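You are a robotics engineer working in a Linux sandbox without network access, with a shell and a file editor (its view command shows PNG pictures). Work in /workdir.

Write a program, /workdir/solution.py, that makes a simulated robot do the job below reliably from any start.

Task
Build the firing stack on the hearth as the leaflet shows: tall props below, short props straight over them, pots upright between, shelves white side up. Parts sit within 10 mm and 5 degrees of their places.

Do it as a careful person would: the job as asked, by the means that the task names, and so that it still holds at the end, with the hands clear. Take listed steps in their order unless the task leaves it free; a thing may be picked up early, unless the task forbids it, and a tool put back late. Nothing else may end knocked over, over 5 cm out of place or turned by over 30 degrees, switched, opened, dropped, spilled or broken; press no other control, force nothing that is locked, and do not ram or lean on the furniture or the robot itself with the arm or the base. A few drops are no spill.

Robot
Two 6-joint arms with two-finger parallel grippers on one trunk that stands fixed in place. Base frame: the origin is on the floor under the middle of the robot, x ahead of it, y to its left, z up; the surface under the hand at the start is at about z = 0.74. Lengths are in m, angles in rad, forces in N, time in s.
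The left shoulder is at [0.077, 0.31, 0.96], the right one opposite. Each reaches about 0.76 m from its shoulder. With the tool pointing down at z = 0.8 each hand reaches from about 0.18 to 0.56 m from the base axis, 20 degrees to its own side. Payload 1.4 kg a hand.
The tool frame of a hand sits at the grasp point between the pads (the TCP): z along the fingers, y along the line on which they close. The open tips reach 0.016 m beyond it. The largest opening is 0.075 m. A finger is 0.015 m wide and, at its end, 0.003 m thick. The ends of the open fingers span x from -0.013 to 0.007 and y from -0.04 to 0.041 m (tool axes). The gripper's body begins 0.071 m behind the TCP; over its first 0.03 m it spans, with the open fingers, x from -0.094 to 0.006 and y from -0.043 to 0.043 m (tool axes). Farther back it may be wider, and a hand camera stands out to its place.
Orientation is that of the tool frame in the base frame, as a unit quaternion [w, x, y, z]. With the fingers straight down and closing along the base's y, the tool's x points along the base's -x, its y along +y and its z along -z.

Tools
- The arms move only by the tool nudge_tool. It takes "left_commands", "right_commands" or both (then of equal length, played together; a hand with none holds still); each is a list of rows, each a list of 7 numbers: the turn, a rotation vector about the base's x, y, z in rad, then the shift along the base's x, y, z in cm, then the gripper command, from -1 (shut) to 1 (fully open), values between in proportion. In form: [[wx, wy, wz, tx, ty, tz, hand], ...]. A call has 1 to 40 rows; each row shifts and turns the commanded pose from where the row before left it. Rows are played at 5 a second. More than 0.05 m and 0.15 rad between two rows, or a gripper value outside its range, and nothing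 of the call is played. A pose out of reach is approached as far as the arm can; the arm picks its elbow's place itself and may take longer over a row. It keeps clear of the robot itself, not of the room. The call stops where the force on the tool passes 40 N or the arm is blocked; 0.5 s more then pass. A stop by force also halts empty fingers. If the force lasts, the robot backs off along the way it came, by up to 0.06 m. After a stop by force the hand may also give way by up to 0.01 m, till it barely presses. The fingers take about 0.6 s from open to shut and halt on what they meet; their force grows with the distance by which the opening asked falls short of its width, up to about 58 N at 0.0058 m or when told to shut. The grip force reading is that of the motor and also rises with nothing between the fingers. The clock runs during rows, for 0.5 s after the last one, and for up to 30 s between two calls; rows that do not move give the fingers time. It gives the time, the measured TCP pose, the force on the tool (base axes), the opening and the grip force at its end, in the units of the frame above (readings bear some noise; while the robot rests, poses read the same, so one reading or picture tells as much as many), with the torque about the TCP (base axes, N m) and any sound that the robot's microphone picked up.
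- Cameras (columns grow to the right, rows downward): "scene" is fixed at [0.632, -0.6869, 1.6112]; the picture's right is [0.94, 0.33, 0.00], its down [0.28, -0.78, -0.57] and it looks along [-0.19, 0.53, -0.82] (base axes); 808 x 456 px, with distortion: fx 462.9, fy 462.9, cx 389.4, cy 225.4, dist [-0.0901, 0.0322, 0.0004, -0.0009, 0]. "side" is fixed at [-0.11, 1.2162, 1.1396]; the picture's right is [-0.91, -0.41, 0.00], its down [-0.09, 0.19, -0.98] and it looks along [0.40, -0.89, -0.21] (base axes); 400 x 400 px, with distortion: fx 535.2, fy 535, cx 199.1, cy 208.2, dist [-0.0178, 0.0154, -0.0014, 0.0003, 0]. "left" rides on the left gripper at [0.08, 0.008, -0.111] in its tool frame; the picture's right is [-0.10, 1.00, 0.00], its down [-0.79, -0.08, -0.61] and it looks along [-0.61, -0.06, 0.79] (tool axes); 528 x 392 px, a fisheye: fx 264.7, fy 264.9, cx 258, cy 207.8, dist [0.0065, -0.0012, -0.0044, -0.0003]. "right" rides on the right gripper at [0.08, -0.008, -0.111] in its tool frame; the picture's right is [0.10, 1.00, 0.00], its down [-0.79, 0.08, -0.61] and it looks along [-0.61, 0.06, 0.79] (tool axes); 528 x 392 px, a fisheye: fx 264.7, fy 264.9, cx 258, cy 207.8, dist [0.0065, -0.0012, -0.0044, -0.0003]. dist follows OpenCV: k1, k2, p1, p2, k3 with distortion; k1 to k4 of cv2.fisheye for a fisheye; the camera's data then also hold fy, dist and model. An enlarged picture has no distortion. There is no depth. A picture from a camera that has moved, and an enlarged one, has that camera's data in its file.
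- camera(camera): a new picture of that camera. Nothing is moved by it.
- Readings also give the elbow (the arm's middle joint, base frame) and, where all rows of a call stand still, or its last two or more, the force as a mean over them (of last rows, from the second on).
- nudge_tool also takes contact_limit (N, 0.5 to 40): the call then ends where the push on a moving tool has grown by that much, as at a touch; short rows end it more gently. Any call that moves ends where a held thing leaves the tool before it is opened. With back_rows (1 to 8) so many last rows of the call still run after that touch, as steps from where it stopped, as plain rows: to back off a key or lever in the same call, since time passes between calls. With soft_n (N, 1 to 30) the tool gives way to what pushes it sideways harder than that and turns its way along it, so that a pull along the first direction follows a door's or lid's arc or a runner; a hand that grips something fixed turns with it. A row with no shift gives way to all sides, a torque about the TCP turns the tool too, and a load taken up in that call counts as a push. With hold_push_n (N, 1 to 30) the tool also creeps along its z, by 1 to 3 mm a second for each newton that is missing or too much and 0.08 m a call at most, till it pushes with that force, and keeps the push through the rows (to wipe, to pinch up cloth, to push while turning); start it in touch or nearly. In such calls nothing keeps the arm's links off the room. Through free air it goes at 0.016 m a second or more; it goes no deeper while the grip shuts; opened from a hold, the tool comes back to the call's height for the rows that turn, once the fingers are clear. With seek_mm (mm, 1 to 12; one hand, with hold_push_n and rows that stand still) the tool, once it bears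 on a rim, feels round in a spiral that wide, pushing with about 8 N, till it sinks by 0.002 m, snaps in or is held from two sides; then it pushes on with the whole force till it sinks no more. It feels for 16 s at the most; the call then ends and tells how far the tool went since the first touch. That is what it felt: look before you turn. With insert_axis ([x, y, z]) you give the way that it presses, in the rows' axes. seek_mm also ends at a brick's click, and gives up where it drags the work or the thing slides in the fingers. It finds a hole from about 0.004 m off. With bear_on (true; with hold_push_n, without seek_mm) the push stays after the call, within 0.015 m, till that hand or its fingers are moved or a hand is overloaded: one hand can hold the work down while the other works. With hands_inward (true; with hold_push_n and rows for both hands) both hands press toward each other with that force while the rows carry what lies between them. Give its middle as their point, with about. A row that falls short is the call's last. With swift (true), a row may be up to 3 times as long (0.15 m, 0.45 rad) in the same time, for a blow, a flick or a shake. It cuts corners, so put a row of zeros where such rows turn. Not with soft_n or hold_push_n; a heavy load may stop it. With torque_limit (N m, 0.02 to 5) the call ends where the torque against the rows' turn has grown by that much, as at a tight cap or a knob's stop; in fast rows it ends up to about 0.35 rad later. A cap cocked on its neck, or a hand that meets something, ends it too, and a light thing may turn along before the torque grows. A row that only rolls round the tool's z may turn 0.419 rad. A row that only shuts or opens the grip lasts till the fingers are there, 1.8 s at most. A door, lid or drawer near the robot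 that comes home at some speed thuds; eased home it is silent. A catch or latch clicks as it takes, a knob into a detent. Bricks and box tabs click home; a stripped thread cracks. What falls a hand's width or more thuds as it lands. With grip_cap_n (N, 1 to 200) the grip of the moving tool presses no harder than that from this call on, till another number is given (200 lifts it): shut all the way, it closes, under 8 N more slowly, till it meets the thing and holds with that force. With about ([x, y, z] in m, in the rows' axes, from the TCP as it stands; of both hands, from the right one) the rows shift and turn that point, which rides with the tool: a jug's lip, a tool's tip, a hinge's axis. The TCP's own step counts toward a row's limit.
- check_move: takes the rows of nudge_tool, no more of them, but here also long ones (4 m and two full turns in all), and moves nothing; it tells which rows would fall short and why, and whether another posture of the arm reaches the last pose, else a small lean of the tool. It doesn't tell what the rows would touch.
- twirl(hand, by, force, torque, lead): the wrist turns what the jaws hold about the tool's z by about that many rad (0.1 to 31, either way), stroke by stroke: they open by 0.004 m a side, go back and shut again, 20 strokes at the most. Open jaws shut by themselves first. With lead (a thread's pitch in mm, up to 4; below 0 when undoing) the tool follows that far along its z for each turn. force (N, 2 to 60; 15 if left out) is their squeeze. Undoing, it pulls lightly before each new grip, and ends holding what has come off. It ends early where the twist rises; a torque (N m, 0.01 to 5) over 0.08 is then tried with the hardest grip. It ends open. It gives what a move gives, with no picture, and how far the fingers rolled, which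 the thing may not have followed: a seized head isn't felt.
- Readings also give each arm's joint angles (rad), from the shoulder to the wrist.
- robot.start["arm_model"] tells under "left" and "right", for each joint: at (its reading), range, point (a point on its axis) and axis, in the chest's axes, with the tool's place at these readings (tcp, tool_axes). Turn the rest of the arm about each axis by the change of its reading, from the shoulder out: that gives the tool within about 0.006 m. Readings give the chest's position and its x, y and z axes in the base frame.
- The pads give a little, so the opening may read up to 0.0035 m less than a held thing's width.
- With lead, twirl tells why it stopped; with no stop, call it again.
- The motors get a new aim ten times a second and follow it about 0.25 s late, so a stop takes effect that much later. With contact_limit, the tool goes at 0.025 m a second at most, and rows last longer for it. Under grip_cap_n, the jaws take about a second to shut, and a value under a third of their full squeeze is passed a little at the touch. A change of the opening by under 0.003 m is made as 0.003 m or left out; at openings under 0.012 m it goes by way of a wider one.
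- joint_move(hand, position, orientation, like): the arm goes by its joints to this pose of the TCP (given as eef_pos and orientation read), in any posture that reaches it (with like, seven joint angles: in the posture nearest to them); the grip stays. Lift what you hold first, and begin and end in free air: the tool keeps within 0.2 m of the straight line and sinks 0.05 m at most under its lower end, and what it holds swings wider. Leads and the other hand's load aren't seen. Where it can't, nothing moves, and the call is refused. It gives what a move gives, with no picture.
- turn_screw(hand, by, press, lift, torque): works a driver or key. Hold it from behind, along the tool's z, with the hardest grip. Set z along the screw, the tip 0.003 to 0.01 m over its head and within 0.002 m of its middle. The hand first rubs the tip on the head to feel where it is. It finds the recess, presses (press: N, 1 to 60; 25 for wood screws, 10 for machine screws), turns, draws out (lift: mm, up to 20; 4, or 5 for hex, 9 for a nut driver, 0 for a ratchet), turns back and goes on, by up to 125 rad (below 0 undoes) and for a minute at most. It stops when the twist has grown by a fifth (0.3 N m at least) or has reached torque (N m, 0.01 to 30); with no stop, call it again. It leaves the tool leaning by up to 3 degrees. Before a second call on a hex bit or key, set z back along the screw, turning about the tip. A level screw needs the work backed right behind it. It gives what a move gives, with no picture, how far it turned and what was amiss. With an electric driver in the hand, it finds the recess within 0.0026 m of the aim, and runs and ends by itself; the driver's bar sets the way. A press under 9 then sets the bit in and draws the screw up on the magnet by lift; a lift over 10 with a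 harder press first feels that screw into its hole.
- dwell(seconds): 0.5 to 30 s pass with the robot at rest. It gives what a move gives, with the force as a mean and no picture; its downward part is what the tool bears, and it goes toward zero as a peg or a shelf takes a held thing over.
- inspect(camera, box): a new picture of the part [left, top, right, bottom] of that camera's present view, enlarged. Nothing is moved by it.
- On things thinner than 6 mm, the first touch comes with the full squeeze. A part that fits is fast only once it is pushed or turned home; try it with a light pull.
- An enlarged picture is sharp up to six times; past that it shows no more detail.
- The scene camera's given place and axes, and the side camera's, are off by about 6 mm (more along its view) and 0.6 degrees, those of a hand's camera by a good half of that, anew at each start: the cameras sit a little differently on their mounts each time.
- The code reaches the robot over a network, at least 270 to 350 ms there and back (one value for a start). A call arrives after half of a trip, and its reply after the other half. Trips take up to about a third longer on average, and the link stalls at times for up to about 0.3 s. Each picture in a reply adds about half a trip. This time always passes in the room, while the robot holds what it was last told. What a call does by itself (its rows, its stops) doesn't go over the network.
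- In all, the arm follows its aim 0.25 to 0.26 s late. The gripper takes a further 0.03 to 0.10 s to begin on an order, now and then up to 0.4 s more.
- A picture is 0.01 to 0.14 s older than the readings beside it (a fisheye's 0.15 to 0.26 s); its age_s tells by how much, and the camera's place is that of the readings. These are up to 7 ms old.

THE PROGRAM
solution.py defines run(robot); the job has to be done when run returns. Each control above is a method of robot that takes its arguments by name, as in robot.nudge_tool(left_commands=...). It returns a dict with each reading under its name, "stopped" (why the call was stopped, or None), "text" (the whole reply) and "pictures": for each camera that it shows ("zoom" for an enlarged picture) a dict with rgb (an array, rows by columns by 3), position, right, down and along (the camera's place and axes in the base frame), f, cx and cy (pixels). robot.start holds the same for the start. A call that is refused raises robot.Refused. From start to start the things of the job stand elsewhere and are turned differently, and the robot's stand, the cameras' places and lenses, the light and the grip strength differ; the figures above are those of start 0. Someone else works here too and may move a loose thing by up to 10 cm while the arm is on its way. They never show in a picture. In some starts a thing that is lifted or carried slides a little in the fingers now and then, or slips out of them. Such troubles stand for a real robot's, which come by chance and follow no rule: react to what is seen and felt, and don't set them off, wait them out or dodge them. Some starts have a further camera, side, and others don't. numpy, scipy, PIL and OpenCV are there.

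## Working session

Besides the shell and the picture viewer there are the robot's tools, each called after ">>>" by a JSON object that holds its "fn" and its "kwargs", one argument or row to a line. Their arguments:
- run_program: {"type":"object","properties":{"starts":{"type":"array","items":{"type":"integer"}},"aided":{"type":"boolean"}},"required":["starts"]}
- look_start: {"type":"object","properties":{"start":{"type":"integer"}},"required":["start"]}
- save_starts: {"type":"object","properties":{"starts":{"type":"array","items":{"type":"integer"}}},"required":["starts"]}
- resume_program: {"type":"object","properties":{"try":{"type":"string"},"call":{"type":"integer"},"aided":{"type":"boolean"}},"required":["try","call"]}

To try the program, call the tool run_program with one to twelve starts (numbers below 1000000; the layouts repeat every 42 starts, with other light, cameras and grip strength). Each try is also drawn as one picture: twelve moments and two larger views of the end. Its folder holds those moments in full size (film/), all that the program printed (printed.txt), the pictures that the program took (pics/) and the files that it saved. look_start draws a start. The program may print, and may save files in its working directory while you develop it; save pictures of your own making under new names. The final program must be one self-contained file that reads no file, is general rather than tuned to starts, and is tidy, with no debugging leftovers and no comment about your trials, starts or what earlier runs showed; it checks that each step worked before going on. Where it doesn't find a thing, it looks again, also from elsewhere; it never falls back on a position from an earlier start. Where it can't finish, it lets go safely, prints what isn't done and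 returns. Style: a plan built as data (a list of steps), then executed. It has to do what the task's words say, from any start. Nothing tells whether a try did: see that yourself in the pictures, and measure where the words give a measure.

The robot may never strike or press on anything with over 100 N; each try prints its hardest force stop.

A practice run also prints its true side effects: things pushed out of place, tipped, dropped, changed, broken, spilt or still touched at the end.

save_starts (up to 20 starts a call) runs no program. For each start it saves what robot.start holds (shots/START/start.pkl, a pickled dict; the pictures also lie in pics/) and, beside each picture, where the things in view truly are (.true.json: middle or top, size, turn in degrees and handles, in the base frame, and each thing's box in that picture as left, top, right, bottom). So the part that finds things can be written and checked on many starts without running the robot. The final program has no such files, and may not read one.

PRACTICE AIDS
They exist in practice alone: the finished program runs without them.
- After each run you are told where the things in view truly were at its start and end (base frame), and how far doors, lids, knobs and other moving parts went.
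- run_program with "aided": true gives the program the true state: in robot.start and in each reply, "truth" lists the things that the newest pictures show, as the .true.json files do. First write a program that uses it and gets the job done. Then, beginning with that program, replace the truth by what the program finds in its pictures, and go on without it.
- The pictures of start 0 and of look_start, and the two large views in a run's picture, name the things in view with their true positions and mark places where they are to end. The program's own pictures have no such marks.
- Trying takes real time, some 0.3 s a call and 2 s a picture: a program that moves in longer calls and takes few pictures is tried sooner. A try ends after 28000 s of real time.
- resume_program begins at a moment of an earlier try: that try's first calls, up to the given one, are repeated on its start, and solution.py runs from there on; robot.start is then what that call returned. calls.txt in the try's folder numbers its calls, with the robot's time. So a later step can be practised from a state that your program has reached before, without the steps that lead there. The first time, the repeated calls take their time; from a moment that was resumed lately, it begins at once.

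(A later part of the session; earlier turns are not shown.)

View /workdir/pics/leaf.png

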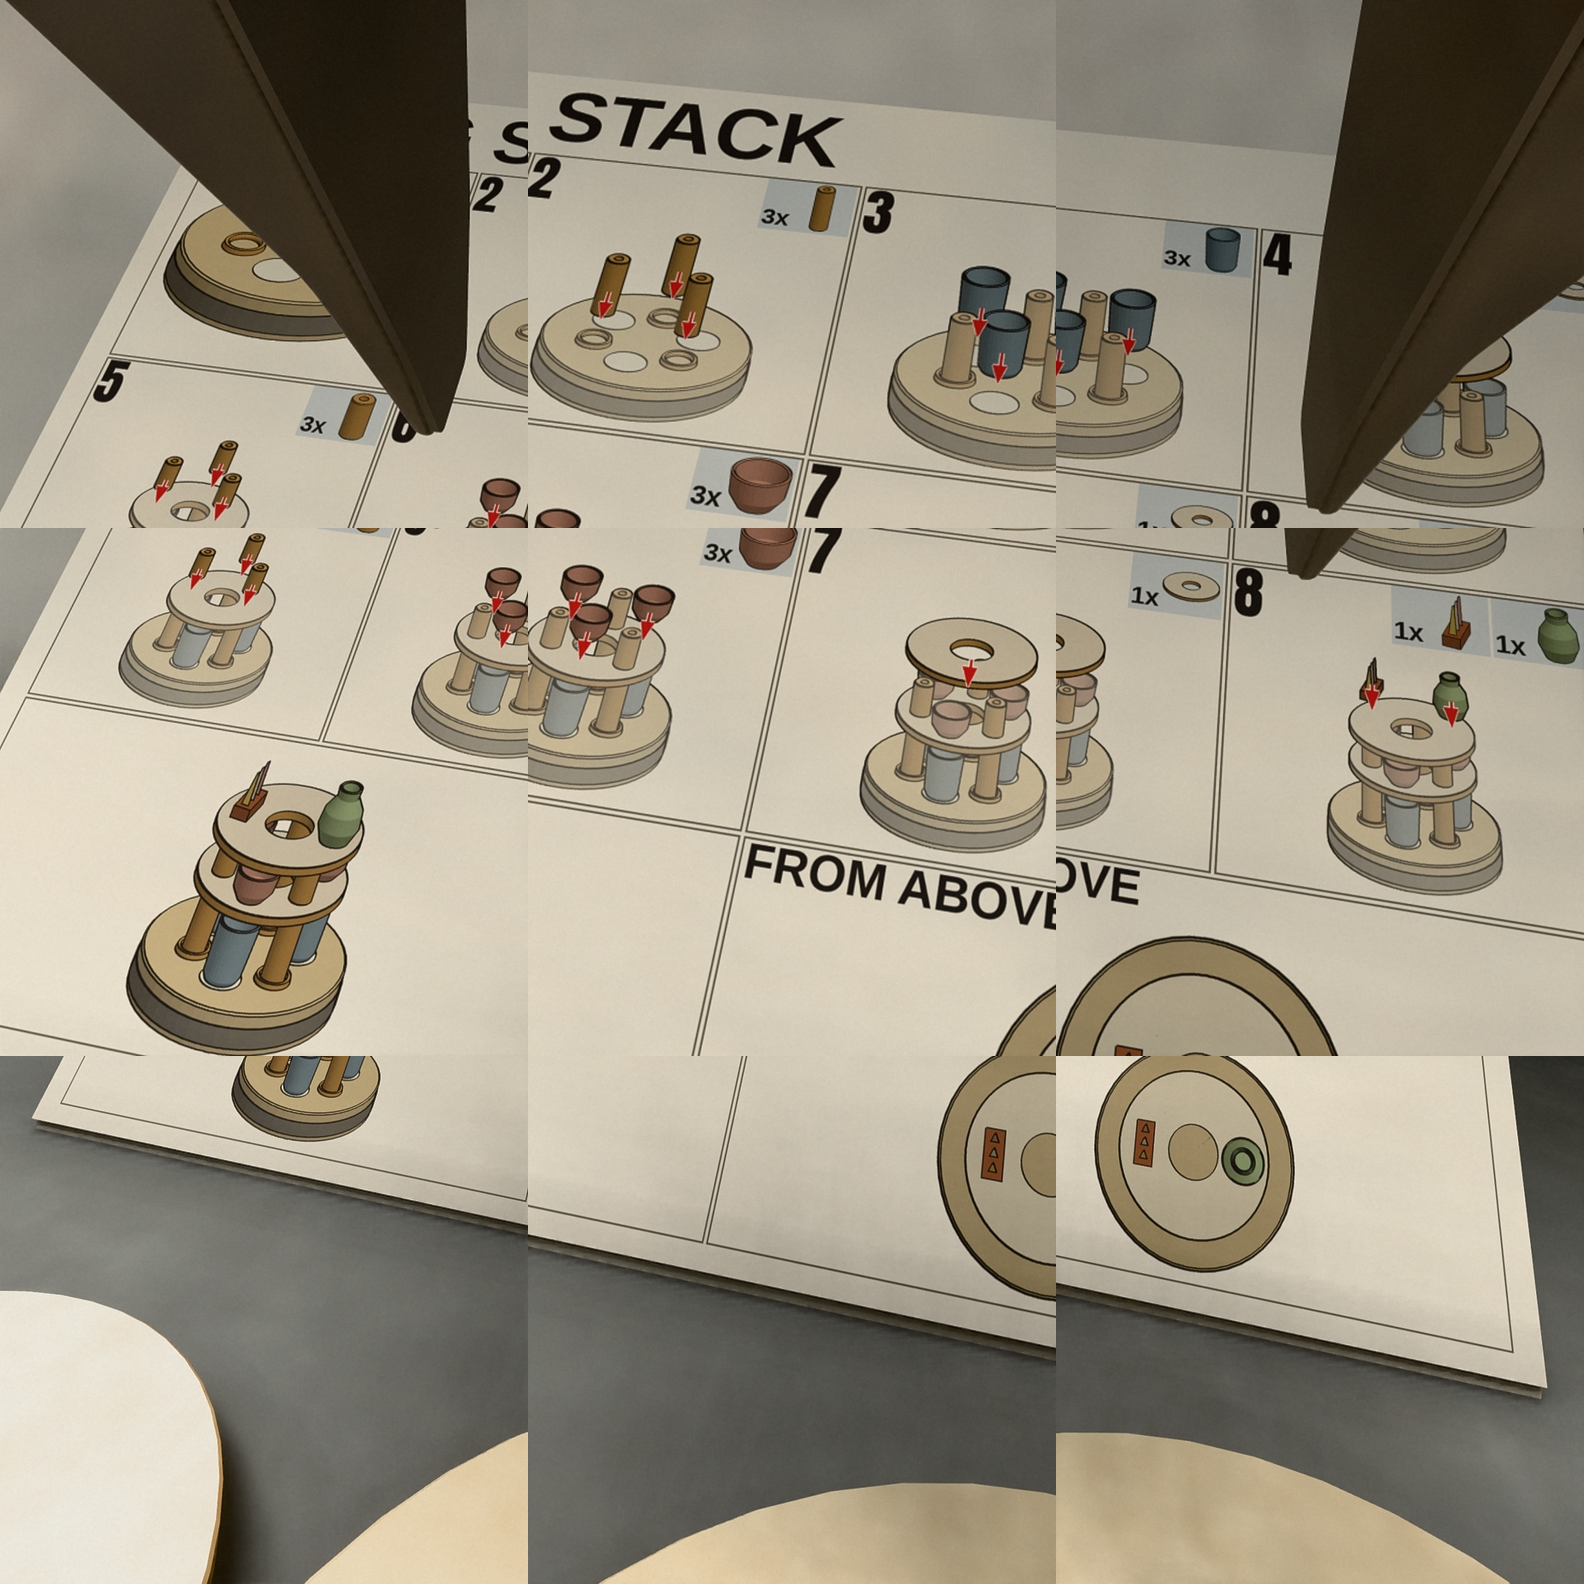

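```bash
cd /workdir; python3 -c "
from PIL import Image, ImageDraw
import pickle
for b in range(0,40,8):
  W=Image.new('RGB',(808*2,456*4))
  for k in range(8):
    s=pickle.load(open(f'shots/{b+k}/start.pkl','rb'))
    im=Image.fromarray(s['pictures']['scene']['rgb']); ImageDraw.Draw(im).text((5,5),str(b+k),fill='red')
    W.paste(im,((k%2)*808,(k//2)*456))
  W.save(f'pics/m{b}.png')
for k in range(40):
    s=pickle.load(open(f'shots/{k}/start.pkl','rb'))
    p=s['pictures']
    print(k,list(p),p['scene']['position'],p['scene']['f'],p['scene']['rgb'].shape,p['right']['f'],p['right']['rgb'].shape,s['left_eef_pos'],s['right_eef_pos'],s['chest position'])
"
```

```text
0 ['scene', 'right', 'left', 'side'] [ 0.632  -0.6869  1.6112] 462.9 (456, 808, 3) 264.7 (392, 528, 3) [0.269, 0.4504, 0.9715] [0.2859, -0.1716, 1.0205] [-0.0, 0.0, 0.96]
1 ['scene', 'right', 'left', 'side'] [0.5194 0.7796 1.467 ] 430.5 (456, 808, 3) 264.7 (392, 528, 3) [0.2687, 0.4512, 0.9717] [0.2878, -0.1689, 1.0322] [-0.0001, 0.0, 0.96]
2 ['scene', 'right', 'left', 'side'] [ 0.6945 -0.6409  1.548 ] 465.2 (456, 808, 3) 264.7 (392, 528, 3) [0.2986, 0.1509, 0.9725] [0.3199, -0.095, 0.9723] [0.0, -0.0001, 0.9599]
3 ['scene', 'right', 'left', 'side'] [ 0.7846 -0.6334  1.5972] 432.3 (456, 808, 3) 264.7 (392, 528, 3) [0.2669, 0.0565, 1.0141] [0.3578, -0.2384, 0.9724] [-0.0001, 0.0001, 0.9598]
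4 ['scene', 'right', 'left', 'side'] [0.1276 1.1098 1.5829] 580.6 (456, 808, 3) 264.7 (392, 528, 3) [0.3012, 0.1433, 1.0138] [0.3039, -0.1363, 0.9722] [-0.0001, 0.0, 0.9598]
5 ['scene', 'right', 'left', 'side'] [0.7841 0.5055 1.6969] 373.8 (456, 808, 3) 264.7 (392, 528, 3) [0.2602, 0.466, 0.9718] [0.3003, -0.1462, 0.9723] [0.0001, -0.0001, 0.96]
6 ['scene', 'right', 'left', 'side'] [ 0.7781 -0.4253  1.7478] 516.2 (456, 808, 3) 264.7 (392, 528, 3) [0.3424, 0.1956, 0.9726] [0.2788, -0.4407, 0.9701] [0.0001, 0.0003, 0.96]
7 ['scene', 'right', 'left', 'side'] [ 0.1127 -0.8136  1.5042] 570.5 (456, 808, 3) 264.7 (392, 528, 3) [0.3034, 0.391, 0.9706] [0.3553, -0.2913, 0.9724] [0.0002, 0.0001, 0.96]
8 ['scene', 'right', 'left', 'side'] [0.6661 0.514  1.5874] 478.7 (456, 808, 3) 264.7 (392, 528, 3) [0.2595, 0.0897, 0.9967] [0.2861, -0.1729, 1.0308] [-0.0002, 0.0001, 0.9599]
9 ['scene', 'right', 'left', 'side'] [ 0.61  -0.824  1.6  ] 484.8 (456, 808, 3) 264.7 (392, 528, 3) [0.2966, 0.4065, 0.9736] [0.3145, -0.2379, 0.9722] [-0.0001, 0.0, 0.9599]
10 ['scene', 'right', 'left', 'side'] [ 0.1877 -0.5575  1.6894] 580.6 (456, 808, 3) 264.7 (392, 528, 3) [0.2993, 0.1478, 1.0121] [0.2685, -0.4537, 0.97] [0.0002, -0.0002, 0.9599]
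11 ['scene', 'right', 'left', 'side'] [0.0053 0.7811 1.4755] 560.9 (456, 808, 3) 264.7 (392, 528, 3) [0.2845, 0.174, 1.02] [0.2598, -0.0832, 1.0245] [0.0, -0.0002, 0.9602]
12 ['scene', 'right', 'left', 'side'] [0.3712 0.8021 1.5498] 400.6 (456, 808, 3) 264.7 (392, 528, 3) [0.2945, 0.1572, 0.9727] [0.3155, -0.1075, 0.9722] [-0.0, 0.0, 0.96]
13 ['scene', 'right', 'left', 'side'] [0.7802 0.3798 1.7054] 501.8 (456, 808, 3) 264.7 (392, 528, 3) [0.3117, 0.1165, 0.9723] [0.3201, -0.0945, 0.9723] [0.0001, 0.0001, 0.9599]
14 ['scene', 'right', 'left', 'side'] [0.7669 0.6235 1.6793] 423.7 (456, 808, 3) 264.7 (392, 528, 3) [0.2706, 0.4494, 0.9699] [0.2984, -0.15, 0.9984] [0.0001, -0.0001, 0.96]
15 ['scene', 'right', 'left', 'side'] [ 0.7241 -0.4467  1.7097] 481.2 (456, 808, 3) 264.7 (392, 528, 3) [0.2847, 0.1727, 0.9936] [0.2648, -0.0668, 1.0038] [-0.0002, -0.0001, 0.9598]
16 ['scene', 'right', 'left', 'side'] [0.5409 0.7469 1.4342] 421.9 (456, 808, 3) 264.7 (392, 528, 3) [0.2892, 0.4165, 0.9696] [0.317, -0.2347, 1.0074] [0.0002, 0.0, 0.9601]
17 ['scene', 'right', 'left', 'side'] [0.7248 0.6822 1.4831] 412.5 (456, 808, 3) 264.7 (392, 528, 3) [0.2874, 0.4261, 0.9929] [0.3195, -0.2305, 0.9724] [-0.0001, 0.0001, 0.96]
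18 ['scene', 'right', 'left', 'side'] [ 0.6512 -0.6726  1.9996] 574.3 (456, 808, 3) 264.7 (392, 528, 3) [0.3232, 0.2293, 0.9942] [0.2853, -0.4287, 0.9696] [-0.0, 0.0001, 0.96]
19 ['scene', 'right', 'left', 'side'] [0.2437 0.8287 1.4553] 470.6 (456, 808, 3) 264.7 (392, 528, 3) [0.2893, 0.167, 0.9946] [0.288, -0.4221, 0.9702] [0.0, -0.0001, 0.9598]
20 ['scene', 'right', 'left', 'side'] [ 0.1317 -0.473   1.7217] 526.9 (456, 808, 3) 264.7 (392, 528, 3) [0.2584, 0.4641, 1.0168] [0.2963, -0.1551, 0.973] [-0.0, -0.0001, 0.9602]
21 ['scene', 'right', 'left', 'side'] [0.03   0.733  1.4291] 487.1 (456, 808, 3) 264.7 (392, 528, 3) [0.2999, 0.1482, 0.9725] [0.2567, -0.0944, 1.0117] [-0.0001, 0.0, 0.9601]
22 ['scene', 'right', 'left', 'side'] [0.6766 0.5472 1.6735] 386.9 (456, 808, 3) 264.7 (392, 528, 3) [0.3056, 0.1342, 0.9724] [0.3136, -0.1151, 0.9726] [-0.0, -0.0001, 0.96]
23 ['scene', 'right', 'left', 'side'] [0.5614 0.7159 1.4445] 462.3 (456, 808, 3) 264.7 (392, 528, 3) [0.2739, 0.0099, 0.9728] [0.3109, -0.2437, 0.9952] [-0.0002, 0.0001, 0.9599]
24 ['scene', 'right', 'left', 'side'] [0.7804 0.5304 1.6144] 401.9 (456, 808, 3) 264.7 (392, 528, 3) [0.2944, 0.1598, 1.0105] [0.2957, -0.155, 0.9725] [0.0001, 0.0001, 0.9601]
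25 ['scene', 'right', 'left', 'side'] [0.4006 0.8545 1.5439] 375.6 (456, 808, 3) 264.7 (392, 528, 3) [0.2433, 0.4832, 0.9709] [0.2533, -0.0996, 1.0251] [0.0002, -0.0002, 0.9601]
26 ['scene', 'right', 'left', 'side'] [ 0.5534 -0.816   1.573 ] 464.1 (456, 808, 3) 264.7 (392, 528, 3) [0.2678, 0.0522, 0.9727] [0.2788, -0.2785, 1.0211] [0.0002, 0.0001, 0.96]
27 ['scene', 'right', 'left', 'side'] [ 0.7877 -0.4878  1.6686] 465.8 (456, 808, 3) 264.7 (392, 528, 3) [0.3109, 0.1209, 0.9728] [0.334, -0.2103, 0.9722] [-0.0, 0.0, 0.96]
28 ['scene', 'right', 'left', 'side'] [0.6763 0.7703 1.4592] 451.7 (456, 808, 3) 264.7 (392, 528, 3) [0.275, 0.1915, 1.0176] [0.2688, -0.0511, 0.9721] [-0.0001, -0.0, 0.9601]
29 ['scene', 'right', 'left', 'side'] [ 0.7417 -0.4746  1.7189] 571.2 (456, 808, 3) 264.7 (392, 528, 3) [0.3173, 0.1014, 0.9724] [0.2984, -0.1493, 0.9969] [-0.0, -0.0002, 0.9599]
30 ['scene', 'right', 'left', 'side'] [0.6855 0.5883 1.6152] 377.5 (456, 808, 3) 264.7 (392, 528, 3) [0.2712, 0.0099, 0.972] [0.3102, -0.2436, 1.0322] [-0.0001, -0.0001, 0.9601]
31 ['scene', 'right', 'left', 'side'] [0.6975 0.8488 1.4521] 405.9 (456, 808, 3) 264.7 (392, 528, 3) [0.3159, 0.2372, 0.9721] [0.2865, -0.4273, 0.972] [0.0001, -0.0001, 0.96]
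32 ['scene', 'right', 'left', 'side'] [0.6665 0.6341 1.7098] 398.6 (456, 808, 3) 264.7 (392, 528, 3) [0.2968, 0.1526, 0.9726] [0.3024, -0.1411, 0.9734] [0.0001, 0.0, 0.96]
33 ['scene', 'right', 'left', 'side'] [ 0.6893 -0.5675  1.5855] 480.4 (456, 808, 3) 264.7 (392, 528, 3) [0.3392, 0.202, 0.9719] [0.2701, -0.0365, 0.9725] [0.0, 0.0, 0.96]
34 ['scene', 'right', 'left', 'side'] [0.7346 1.022  1.6231] 574.9 (456, 808, 3) 264.7 (392, 528, 3) [0.2957, 0.4083, 0.969] [0.3267, -0.2204, 0.972] [0.0001, -0.0, 0.9599]
35 ['scene', 'right', 'left', 'side'] [0.6361 0.6847 1.5791] 387.9 (456, 808, 3) 264.7 (392, 528, 3) [0.2498, 0.4729, 1.0246] [0.2642, -0.07, 1.0131] [-0.0001, -0.0, 0.9598]
36 ['scene', 'right', 'left', 'side'] [0.3561 0.5563 1.714 ] 366.6 (456, 808, 3) 264.7 (392, 528, 3) [0.271, 0.45, 1.0188] [0.3009, -0.1454, 0.9728] [0.0, -0.0, 0.96]
37 ['scene', 'right', 'left', 'side'] [-0.0738  1.1027  1.5826] 580.6 (456, 808, 3) 264.7 (392, 528, 3) [0.2954, 0.1568, 0.9722] [0.2804, -0.4348, 1.0151] [-0.0002, 0.0001, 0.9598]
38 ['scene', 'right', 'left', 'side'] [0.1441 0.4804 1.7207] 530.6 (456, 808, 3) 264.7 (392, 528, 3) [0.2437, 0.4829, 0.9713] [0.2774, -0.4394, 0.9705] [0.0002, -0.0, 0.9601]
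39 ['scene', 'right', 'left', 'side'] [0.1977 1.0404 1.67  ] 580.6 (456, 808, 3) 264.7 (392, 528, 3) [0.3066, 0.1353, 0.9941] [0.2983, -0.1492, 1.0049] [0.0001, -0.0002, 0.9599]
```

View /workdir/pics/m0.png

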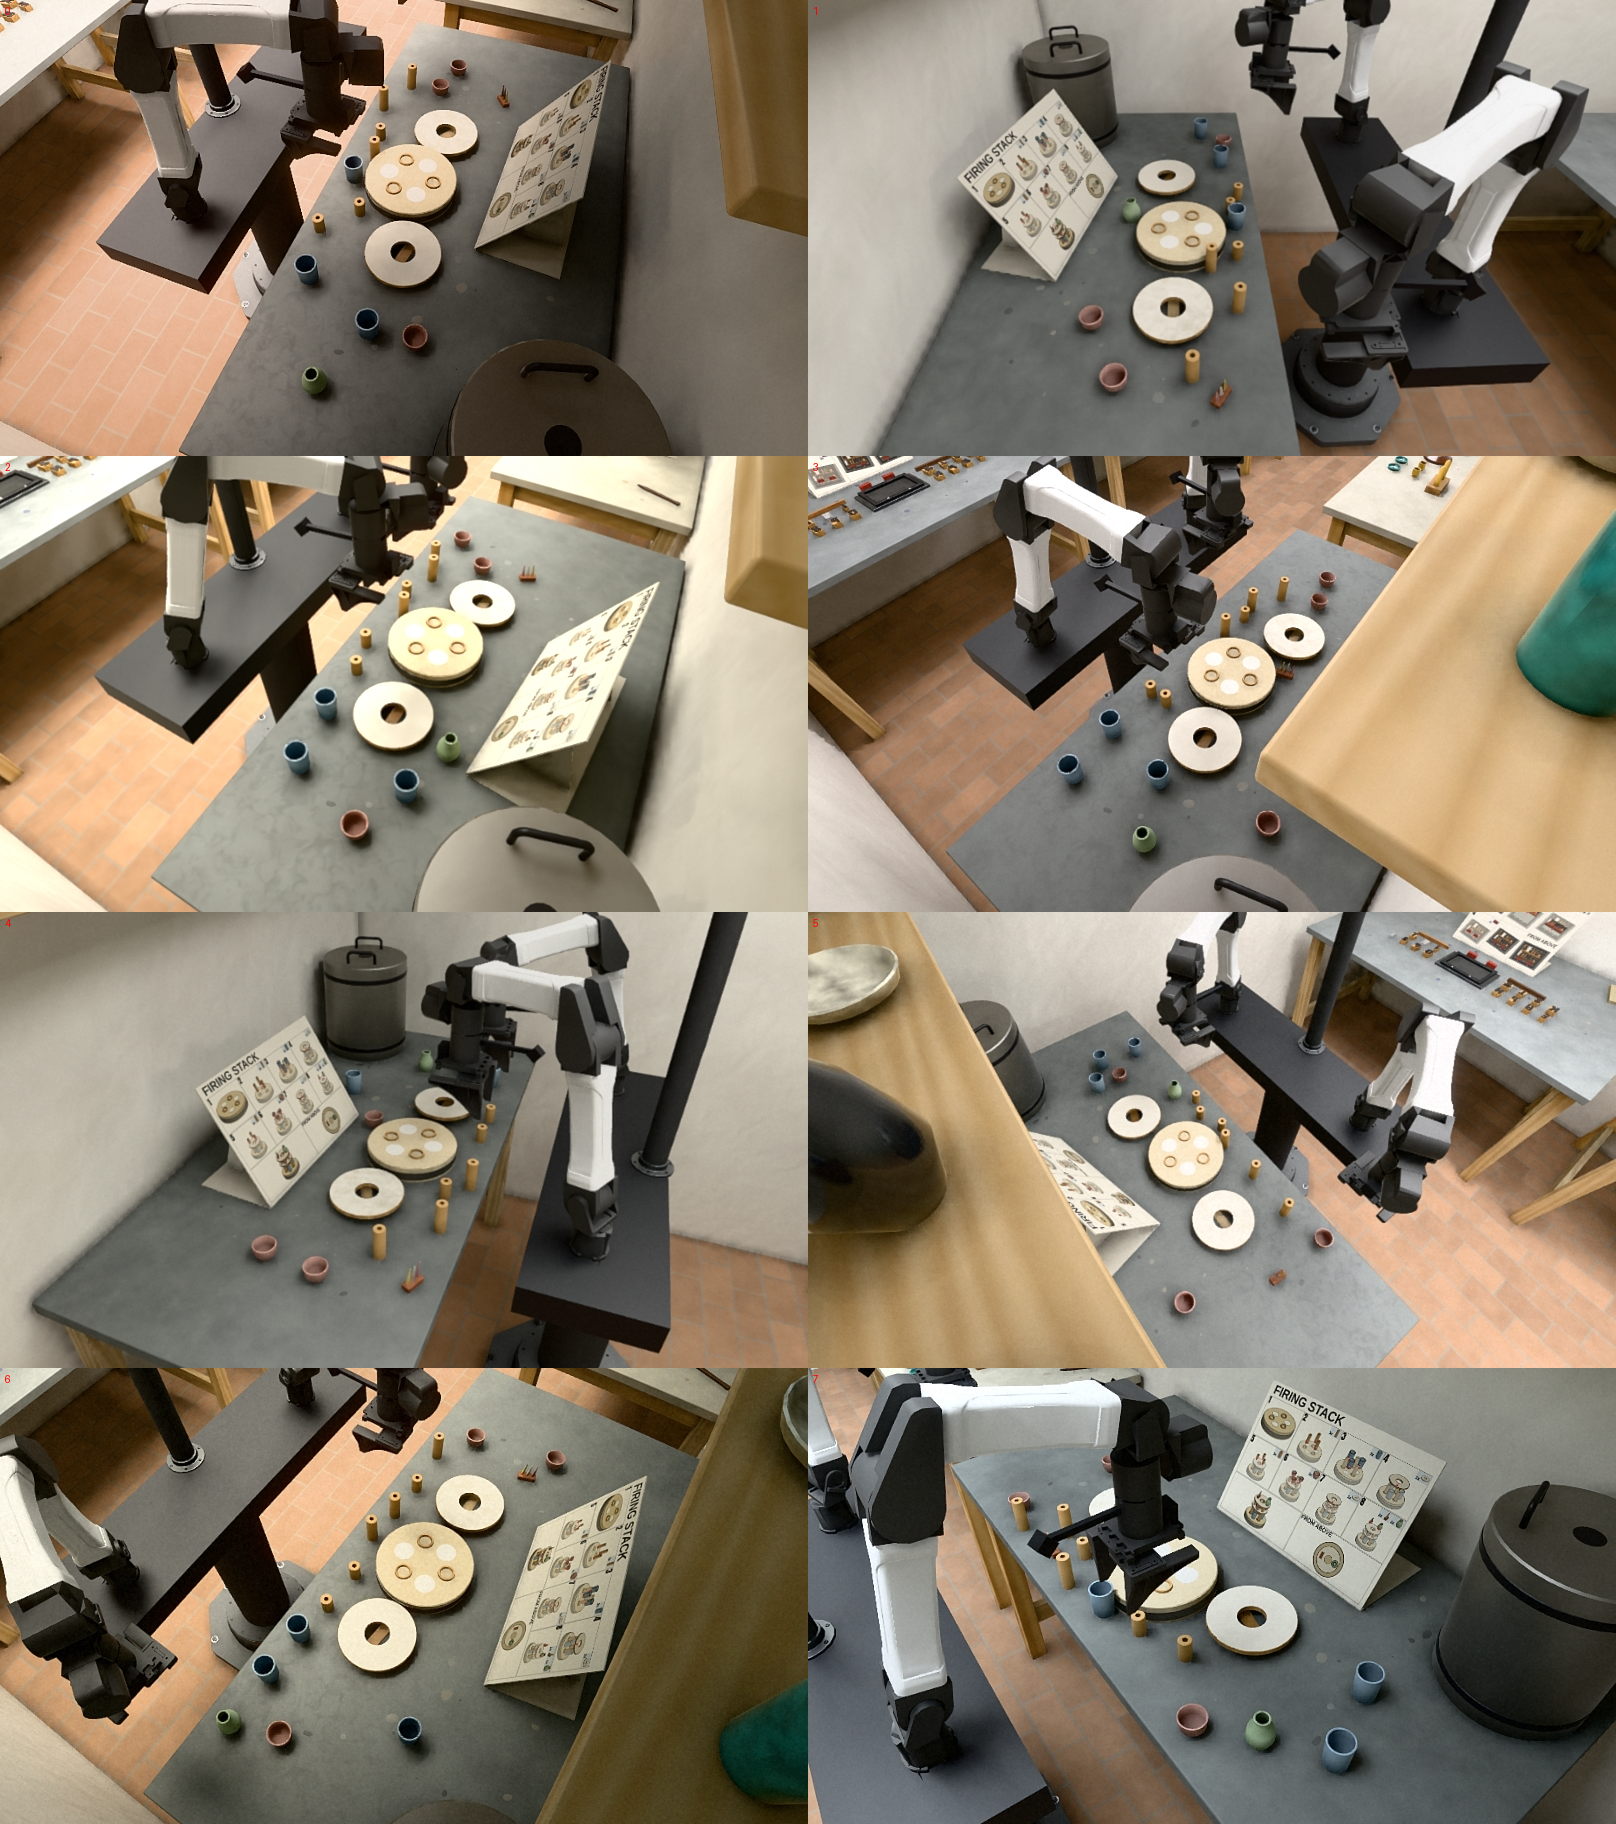

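```bash
cd /workdir; mkdir -p dev; cat > dev/truth.py <<'EOF'
import json,glob,numpy as np
def truth(k):
    out=[]
    for f in sorted(glob.glob(f'/workdir/shots/{k}/pics/*.true.json')):
        for t in json.load(open(f))['things']:
            if not any(t['name']==o['name'] and np.allclose(t['centre'],o['centre'],atol=2e-3) for o in out): out.append(t)
    return out
EOF
python3 -c "
import sys; sys.path.insert(0,'dev')
from truth import *
import collections, cv2
W=np.full((1000,1600,3),255,np.uint8)
col={'tall kiln prop':(0,120,255),'short kiln prop':(0,200,200),'raw blue beaker':(255,0,0),'raw pink bowl':(150,100,255),'kiln shelf':(100,100,100),'raw green vase':(0,160,0),'cone pack':(0,0,200)}
sizes=collections.defaultdict(set)
for k in range(40):
    T=truth(k)
    c=collections.Counter(t['name'] for t in T)
    md=9
    sm=[t for t in T if t['name']!='kiln shelf']
    for i,a in enumerate(sm):
        for b in sm[:i]: md=min(md,np.hypot(*(np.array(a['centre'][:2])-b['centre'][:2])))
    print(k,len(T),round(md,3),[(t['centre'],t['yaw'],t['tilt']) for t in T if t['name'] in('kiln shelf','cone pack')])
    for t in T:
        sizes[t['name']].add((tuple(t['size']),tuple(t['foot_top_z']),t['tilt']))
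        x,y,_=t['centre']; cv2.circle(W,(int(800-y*1200),int(1000-x*1200)),6,col.get(t['name'],(0,0,0)),-1)
for x in np.arange(0,0.9,.1): cv2.line(W,(0,int(1000-x*1200)),(1600,int(1000-x*1200)),(200,200,200))
for y in np.arange(-.6,0.7,.1): cv2.line(W,(int(800-y*1200),0),(int(800-y*1200),1000),(200,200,200))
cv2.imwrite('pics/lay.png',W)
for k,v in sizes.items(): print(k,v)
"; python3 -c "import matplotlib" ; python3 -c "import torch"; python3 -c "import sklearn"; python3 -c "import mujoco"; python3 -m pip list 2>/dev/null; which gcc cc g++
```

```text
0 16 0.077 [([0.474, 0.194, 0.759], -120.0, 0), ([0.485, -0.192, 0.759], -103.0, 0), ([0.592, 0.385, 0.765], 125.0, 0)]
1 16 0.055 [([0.555, 0.225, 0.759], -90.0, 0), ([0.584, -0.252, 0.759], -118.0, 0), ([0.466, 0.412, 0.765], 54.0, 0)]
2 16 0.063 [([0.481, 0.243, 0.759], -97.0, 0), ([0.447, -0.166, 0.759], -90.0, 0), ([0.549, 0.414, 0.765], -150.0, 0)]
3 16 0.046 [([0.497, 0.163, 0.759], -85.0, 0), ([0.498, -0.236, 0.759], -84.0, 0), ([0.541, 0.043, 0.765], 16.0, 0)]
4 16 0.067 [([0.527, 0.194, 0.759], -63.0, 0), ([0.477, -0.237, 0.759], -95.0, 0), ([0.351, 0.392, 0.765], -113.0, 0)]
5 16 0.061 [([0.523, 0.267, 0.759], -90.0, 0), ([0.539, -0.162, 0.759], -111.0, 0), ([0.505, 0.465, 0.765], -3.0, 0)]
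6 16 0.083 [([0.541, 0.312, 0.759], -90.0, 0), ([0.54, -0.092, 0.759], -96.0, 0), ([0.619, 0.472, 0.765], 18.0, 0)]
7 16 0.062 [([0.6, 0.137, 0.759], -76.0, 0), ([0.608, -0.291, 0.759], -104.0, 0), ([0.405, 0.112, 0.765], 92.0, 0)]
8 16 0.046 [([0.388, 0.188, 0.759], -91.0, 0), ([0.405, -0.275, 0.759], -90.0, 0), ([0.378, 0.314, 0.765], 118.0, 0)]
9 16 0.062 [([0.545, 0.097, 0.759], -102.0, 0), ([0.55, -0.322, 0.759], -90.0, 0), ([0.509, 0.252, 0.765], 92.0, 0)]
10 16 0.064 [([0.668, 0.257, 0.759], -77.0, 0), ([0.584, -0.161, 0.759], -93.0, 0), ([0.485, 0.42, 0.765], 65.0, 0)]
11 16 0.05 [([0.546, 0.233, 0.759], -61.0, 0), ([0.582, -0.146, 0.759], -92.0, 0), ([0.535, 0.536, 0.765], 74.0, 0)]
12 16 0.059 [([0.6, 0.333, 0.759], -94.0, 0), ([0.611, -0.081, 0.759], -91.0, 0), ([0.584, 0.489, 0.765], 78.0, 0)]
13 16 0.077 [([0.448, 0.244, 0.759], -95.0, 0), ([0.499, -0.146, 0.759], -67.0, 0), ([0.588, 0.245, 0.765], 26.0, 0)]
14 16 0.051 [([0.601, 0.18, 0.759], -65.0, 0), ([0.57, -0.23, 0.759], -107.0, 0), ([0.49, 0.422, 0.765], -32.0, 0)]
15 16 0.058 [([0.423, 0.311, 0.759], -81.0, 0), ([0.39, -0.162, 0.759], -97.0, 0), ([0.38, 0.474, 0.765], -23.0, 0)]
16 16 0.055 [([0.604, 0.195, 0.759], -84.0, 0), ([0.547, -0.285, 0.759], -87.0, 0), ([0.441, 0.036, 0.765], -43.0, 0)]
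17 16 0.05 [([0.535, 0.146, 0.759], -107.0, 0), ([0.527, -0.24, 0.759], -83.0, 0), ([0.661, 0.346, 0.765], -142.0, 0)]
18 16 0.064 [([0.492, 0.243, 0.759], -107.0, 0), ([0.532, -0.148, 0.759], -82.0, 0), ([0.448, 0.528, 0.765], 6.0, 0)]
19 16 0.067 [([0.567, 0.248, 0.759], -65.0, 0), ([0.546, -0.203, 0.759], -102.0, 0), ([0.367, 0.418, 0.765], 90.0, 0)]
20 16 0.054 [([0.544, 0.239, 0.759], -71.0, 0), ([0.505, -0.139, 0.759], -96.0, 0), ([0.574, 0.393, 0.765], -30.0, 0)]
21 16 0.065 [([0.562, 0.23, 0.759], -76.0, 0), ([0.499, -0.219, 0.759], -91.0, 0), ([0.34, 0.372, 0.765], -40.0, 0)]
22 16 0.054 [([0.514, 0.311, 0.759], -100.0, 0), ([0.505, -0.175, 0.759], -90.0, 0), ([0.319, 0.222, 0.765], -16.0, 0)]
23 16 0.051 [([0.483, 0.113, 0.759], -80.0, 0), ([0.462, -0.225, 0.759], -99.0, 0), ([0.495, 0.294, 0.765], -97.0, 0)]
24 16 0.065 [([0.535, 0.236, 0.759], -87.0, 0), ([0.45, -0.199, 0.759], -86.0, 0), ([0.618, 0.419, 0.765], 6.0, 0)]
25 16 0.058 [([0.524, 0.296, 0.759], -87.0, 0), ([0.579, -0.071, 0.759], -81.0, 0), ([0.544, 0.489, 0.765], 21.0, 0)]
26 16 0.059 [([0.487, 0.122, 0.759], -107.0, 0), ([0.444, -0.329, 0.759], -75.0, 0), ([0.381, 0.334, 0.765], 153.0, 0)]
27 16 0.067 [([0.54, 0.188, 0.759], -91.0, 0), ([0.44, -0.278, 0.759], -91.0, 0), ([0.542, 0.373, 0.765], 97.0, 0)]
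28 16 0.062 [([0.406, 0.261, 0.759], -96.0, 0), ([0.465, -0.2, 0.759], -84.0, 0), ([0.309, 0.513, 0.765], -108.0, 0)]
29 16 0.05 [([0.518, 0.166, 0.759], -67.0, 0), ([0.509, -0.279, 0.759], -90.0, 0), ([0.708, 0.349, 0.765], -8.0, 0)]
30 16 0.064 [([0.436, 0.135, 0.759], -100.0, 0), ([0.411, -0.262, 0.759], -81.0, 0), ([0.406, 0.318, 0.765], -54.0, 0)]
31 16 0.063 [([0.562, 0.358, 0.759], -97.0, 0), ([0.541, -0.107, 0.759], -117.0, 0), ([0.32, 0.481, 0.765], 115.0, 0)]
32 16 0.081 [([0.502, 0.283, 0.759], -94.0, 0), ([0.547, -0.132, 0.759], -61.0, 0), ([0.576, 0.453, 0.765], -16.0, 0)]
33 16 0.054 [([0.456, 0.247, 0.759], -93.0, 0), ([0.45, -0.14, 0.759], -93.0, 0), ([0.655, 0.351, 0.765], 22.0, 0)]
34 16 0.062 [([0.467, 0.17, 0.759], -79.0, 0), ([0.491, -0.282, 0.759], -92.0, 0), ([0.489, 0.301, 0.765], 169.0, 0)]
35 16 0.044 [([0.573, 0.229, 0.759], -87.0, 0), ([0.521, -0.142, 0.759], -87.0, 0), ([0.414, 0.461, 0.765], 177.0, 0)]
36 16 0.055 [([0.585, 0.283, 0.759], -87.0, 0), ([0.63, -0.153, 0.759], -127.0, 0), ([0.659, 0.161, 0.765], 33.0, 0)]
37 16 0.066 [([0.544, 0.273, 0.759], -119.0, 0), ([0.485, -0.208, 0.759], -91.0, 0), ([0.702, 0.428, 0.765], -43.0, 0)]
38 16 0.063 [([0.546, 0.224, 0.759], -87.0, 0), ([0.629, -0.233, 0.759], -100.0, 0), ([0.651, 0.407, 0.765], -97.0, 0)]
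39 16 0.056 [([0.448, 0.206, 0.759], -89.0, 0), ([0.402, -0.213, 0.759], -87.0, 0), ([0.51, 0.375, 0.765], 3.0, 0)]
tall kiln prop {((0.025, 0.025, 0.075), (0.74, 0.815), 0)}
raw blue beaker {((0.045, 0.043, 0.06), (0.74, 0.801), 0), ((0.045, 0.043, 0.06), (0.74, 0.801), 1), ((0.045, 0.043, 0.06), (0.74, 0.8), 0)}
kiln shelf {((0.164, 0.164, 0.01), (0.754, 0.764), 0)}
short kiln prop {((0.025, 0.025, 0.045), (0.74, 0.785), 0)}
raw pink bowl {((0.048, 0.046, 0.032), (0.74, 0.772), 0)}
raw green vase {((0.046, 0.044, 0.062), (0.74, 0.802), 0)}
cone pack {((0.044, 0.02, 0.05), (0.74, 0.79), 0)}Traceback (most recent call last):
  File "<string>", line 1, in <module>
    import matplotlib
ModuleNotFoundError: No module named 'matplotlib'
Traceback (most recent call last):
  File "<string>", line 1, in <module>
    import torch
ModuleNotFoundError: No module named 'torch'
Traceback (most recent call last):
  File "<string>", line 1, in <module>
    import sklearn
ModuleNotFoundError: No module named 'sklearn'
which: no gcc in (/usr/local/sbin:/usr/local/bin:/usr/sbin:/usr/bin:/sbin:/bin)
which: no cc in (/usr/local/sbin:/usr/local/bin:/usr/sbin:/usr/bin:/sbin:/bin)
which: no g++ in (/usr/local/sbin:/usr/local/bin:/usr/sbin:/usr/bin:/sbin:/bin)
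```

View /workdir/pics/lay.png

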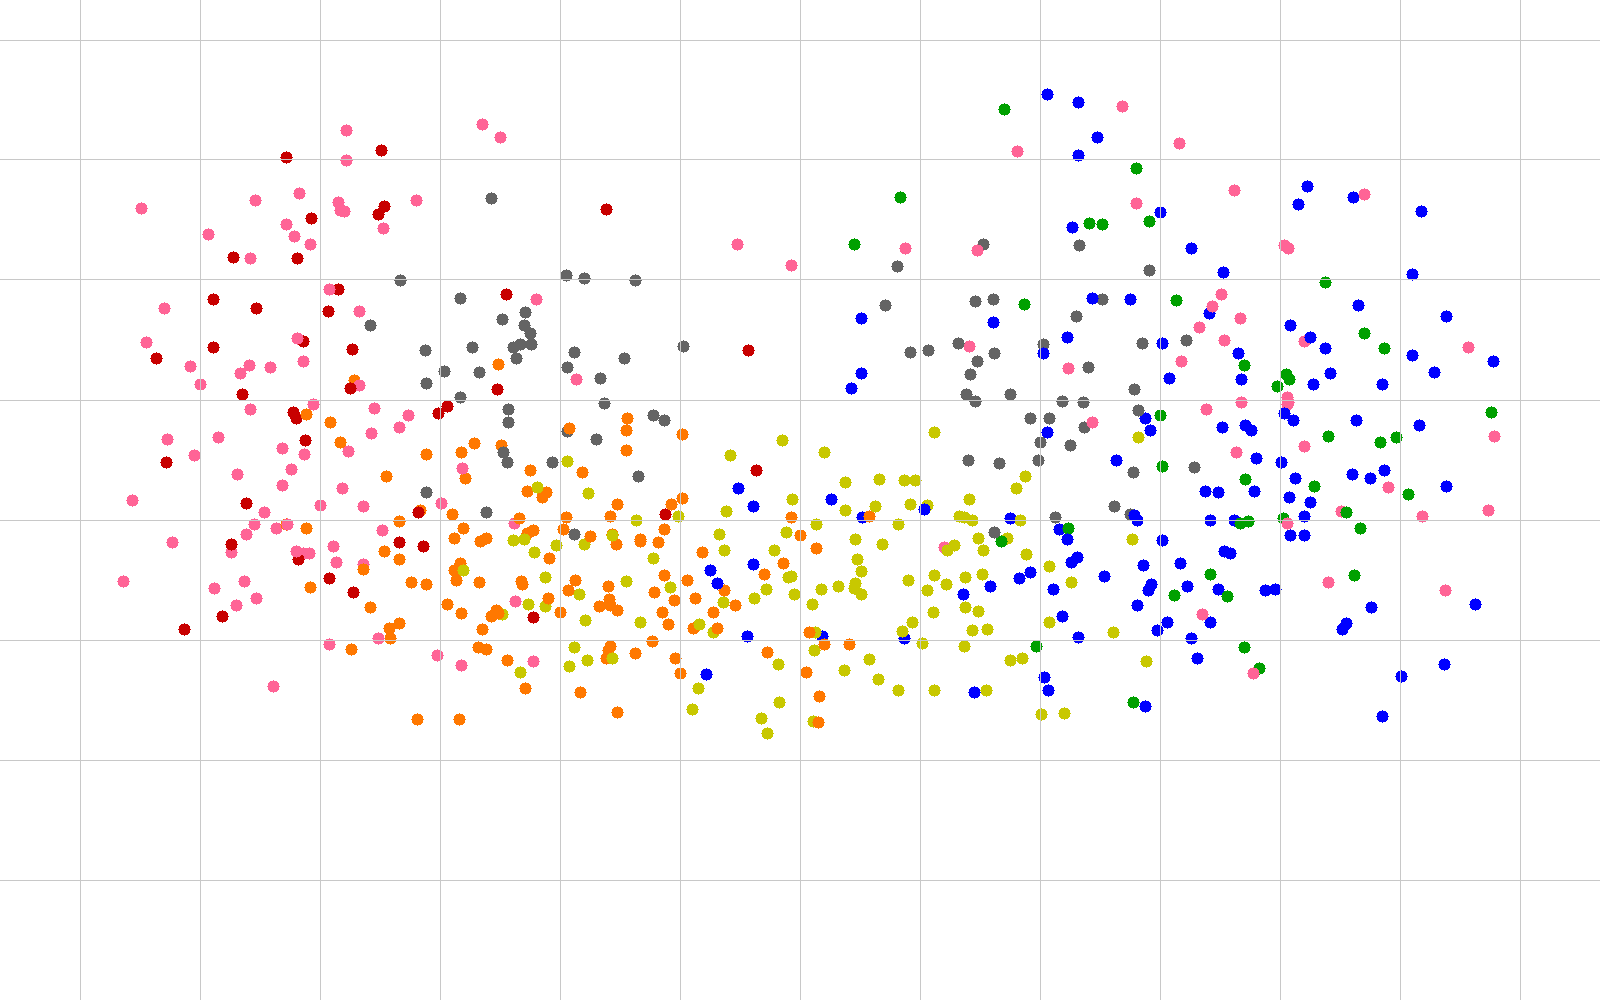

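```bash
cd /workdir; cat > dev/k0.py <<'EOF'
import pickle,numpy as np
np.set_printoptions(precision=4,suppress=True,linewidth=160)
for k in (0,1,2,5):
  s=pickle.load(open(f'/workdir/shots/{k}/start.pkl','rb'))
  for h in('left','right'):
    m=s['arm_model'][h];P=np.array(m['point']);A=np.array(m['axis']);q=np.array(m['at']);R=np.array(m['tool_axes']).T;t=np.array(m['tcp'])
    # intersection of axes 5 and 6
    M=np.c_[A[5],-A[6]];u=np.linalg.lstsq(M,P[6]-P[5],rcond=None)[0];W=P[5]+u[0]*A[5]
    rad=(P[1]-P[0])*[1,1,0];sh=np.linalg.norm(rad);rad/=sh
    f=lambda v:(np.linalg.norm(v),np.arctan2(v@rad,v[2]))
    a,b,c=f(P[3]-P[1]),f(P[4]-P[3]),f(W-P[4])
    print(k,h,np.array([sh,a[0],a[1]-q[1],b[0],b[1]-q[1]-q[3],c[0],(c[1]-q[1]-q[3]-q[4]+np.pi)%(2*np.pi)-np.pi]),R.T@(t-W),R.T@A[6], t+[0,0,.96]-s[h+'_eef_pos'])
    c=s['pictures'][h]; print('    cam',R.T@(c['position']-t-[0,0,.96]),R.T@c['right'],R.T@c['along'],c['f'],c['fy'],c['cx'],c['cy'],c['dist'])
EOF
python3 dev/k0.py
```

```text
0 left [ 0.02    0.264  -0.0003  0.2523 -0.2404  0.074  -0.0003] [0.044  0.     0.1663] [-0.0001  0.     -1.    ] [-0.0002  0.0002 -0.    ]
    cam [ 0.0799  0.0081 -0.1105] [-0.0981  0.9952 -0.0008] [-0.6101 -0.0596  0.7901] 264.7 264.9 258.0 207.8 [ 0.0065 -0.0012 -0.0044 -0.0003]
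0 right [ 0.02    0.264  -0.0004  0.2523 -0.2401  0.0741 -0.0005] [ 0.044  -0.      0.1663] [-0.     -0.      1.0001] [-0.0001  0.      0.0003]
    cam [ 0.0811 -0.0083 -0.1114] [ 0.0966  0.9954 -0.0009] [-0.6103  0.06    0.7898] 264.7 264.9 258.0 207.8 [ 0.0065 -0.0012 -0.0044 -0.0003]
1 left [ 0.0199  0.264   0.      0.2523 -0.2402  0.074   0.    ] [0.044  0.     0.1663] [-0.0001  0.     -1.    ] [-0.0003  0.0001 -0.0001]
    cam [ 0.0812  0.0079 -0.1103] [-0.0978  0.9952  0.0004] [-0.6083 -0.06    0.7913] 264.7 264.9 258.0 207.8 [ 0.0065 -0.0012 -0.0044 -0.0003]
1 right [ 0.02    0.264   0.0002  0.2522 -0.2401  0.074  -0.0002] [0.0441 0.     0.1663] [-0.     -0.      1.0001] [0.0001 0.0001 0.    ]
    cam [ 0.0794 -0.0077 -0.1115] [0.0973 0.9953 0.0002] [-0.6088  0.0593  0.7912] 264.7 264.9 258.0 207.8 [ 0.0065 -0.0012 -0.0044 -0.0003]
2 left [ 0.02    0.264  -0.0002  0.2523 -0.24    0.074   0.0003] [0.044  0.0001 0.1663] [-0. -0. -1.] [-0.0001  0.0002 -0.    ]
    cam [ 0.0799  0.0074 -0.1103] [-0.0962  0.9954 -0.0013] [-0.6095 -0.0579  0.7906] 264.7 264.9 258.0 207.8 [ 0.0065 -0.0012 -0.0044 -0.0003]
2 right [ 0.02    0.264  -0.0002  0.2523 -0.2399  0.074  -0.    ] [ 0.0441 -0.      0.1663] [ 0. -0.  1.] [ 0.      0.0001 -0.0001]
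    cam [ 0.0813 -0.0077 -0.1115] [ 0.0987  0.9952 -0.001 ] [-0.6093  0.0611  0.7906] 264.7 264.9 258.0 207.8 [ 0.0065 -0.0012 -0.0044 -0.0003]
5 left [ 0.02    0.264   0.0002  0.2522 -0.2403  0.074   0.0005] [ 0.044  -0.      0.1663] [-0.0001 -0.     -1.    ] [-0.0001  0.0001  0.    ]
    cam [ 0.0795  0.0082 -0.1103] [-0.0982  0.9952  0.0026] [-0.6093 -0.0622  0.7905] 264.7 264.9 258.0 207.8 [ 0.0065 -0.0012 -0.0044 -0.0003]
5 right [ 0.02    0.264   0.      0.2522 -0.2402  0.074  -0.    ] [ 0.0439 -0.      0.1663] [-0. -0.  1.] [0.0001 0.     0.0003]
    cam [ 0.0812 -0.0087 -0.1117] [0.0969 0.9953 0.0029] [-0.6095  0.057   0.7908] 264.7 264.9 258.0 207.8 [ 0.0065 -0.0012 -0.0044 -0.0003]
```

```bash
cd /workdir; python3 -c "
from PIL import Image, ImageDraw
import pickle
W=Image.new('RGB',(528*3,392*3))
for i,k in enumerate([1,2,4,6,7,9,11,13,15]):
    s=pickle.load(open(f'shots/{k}/start.pkl','rb'))
    im=Image.fromarray(s['pictures']['left' if i%2 else 'right']['rgb']); ImageDraw.Draw(im).text((5,5),str(k),fill='red')
    W.paste(im,((i%3)*528,(i//3)*392))
W.save('pics/m.png')
"
```

```text
(no output)
```

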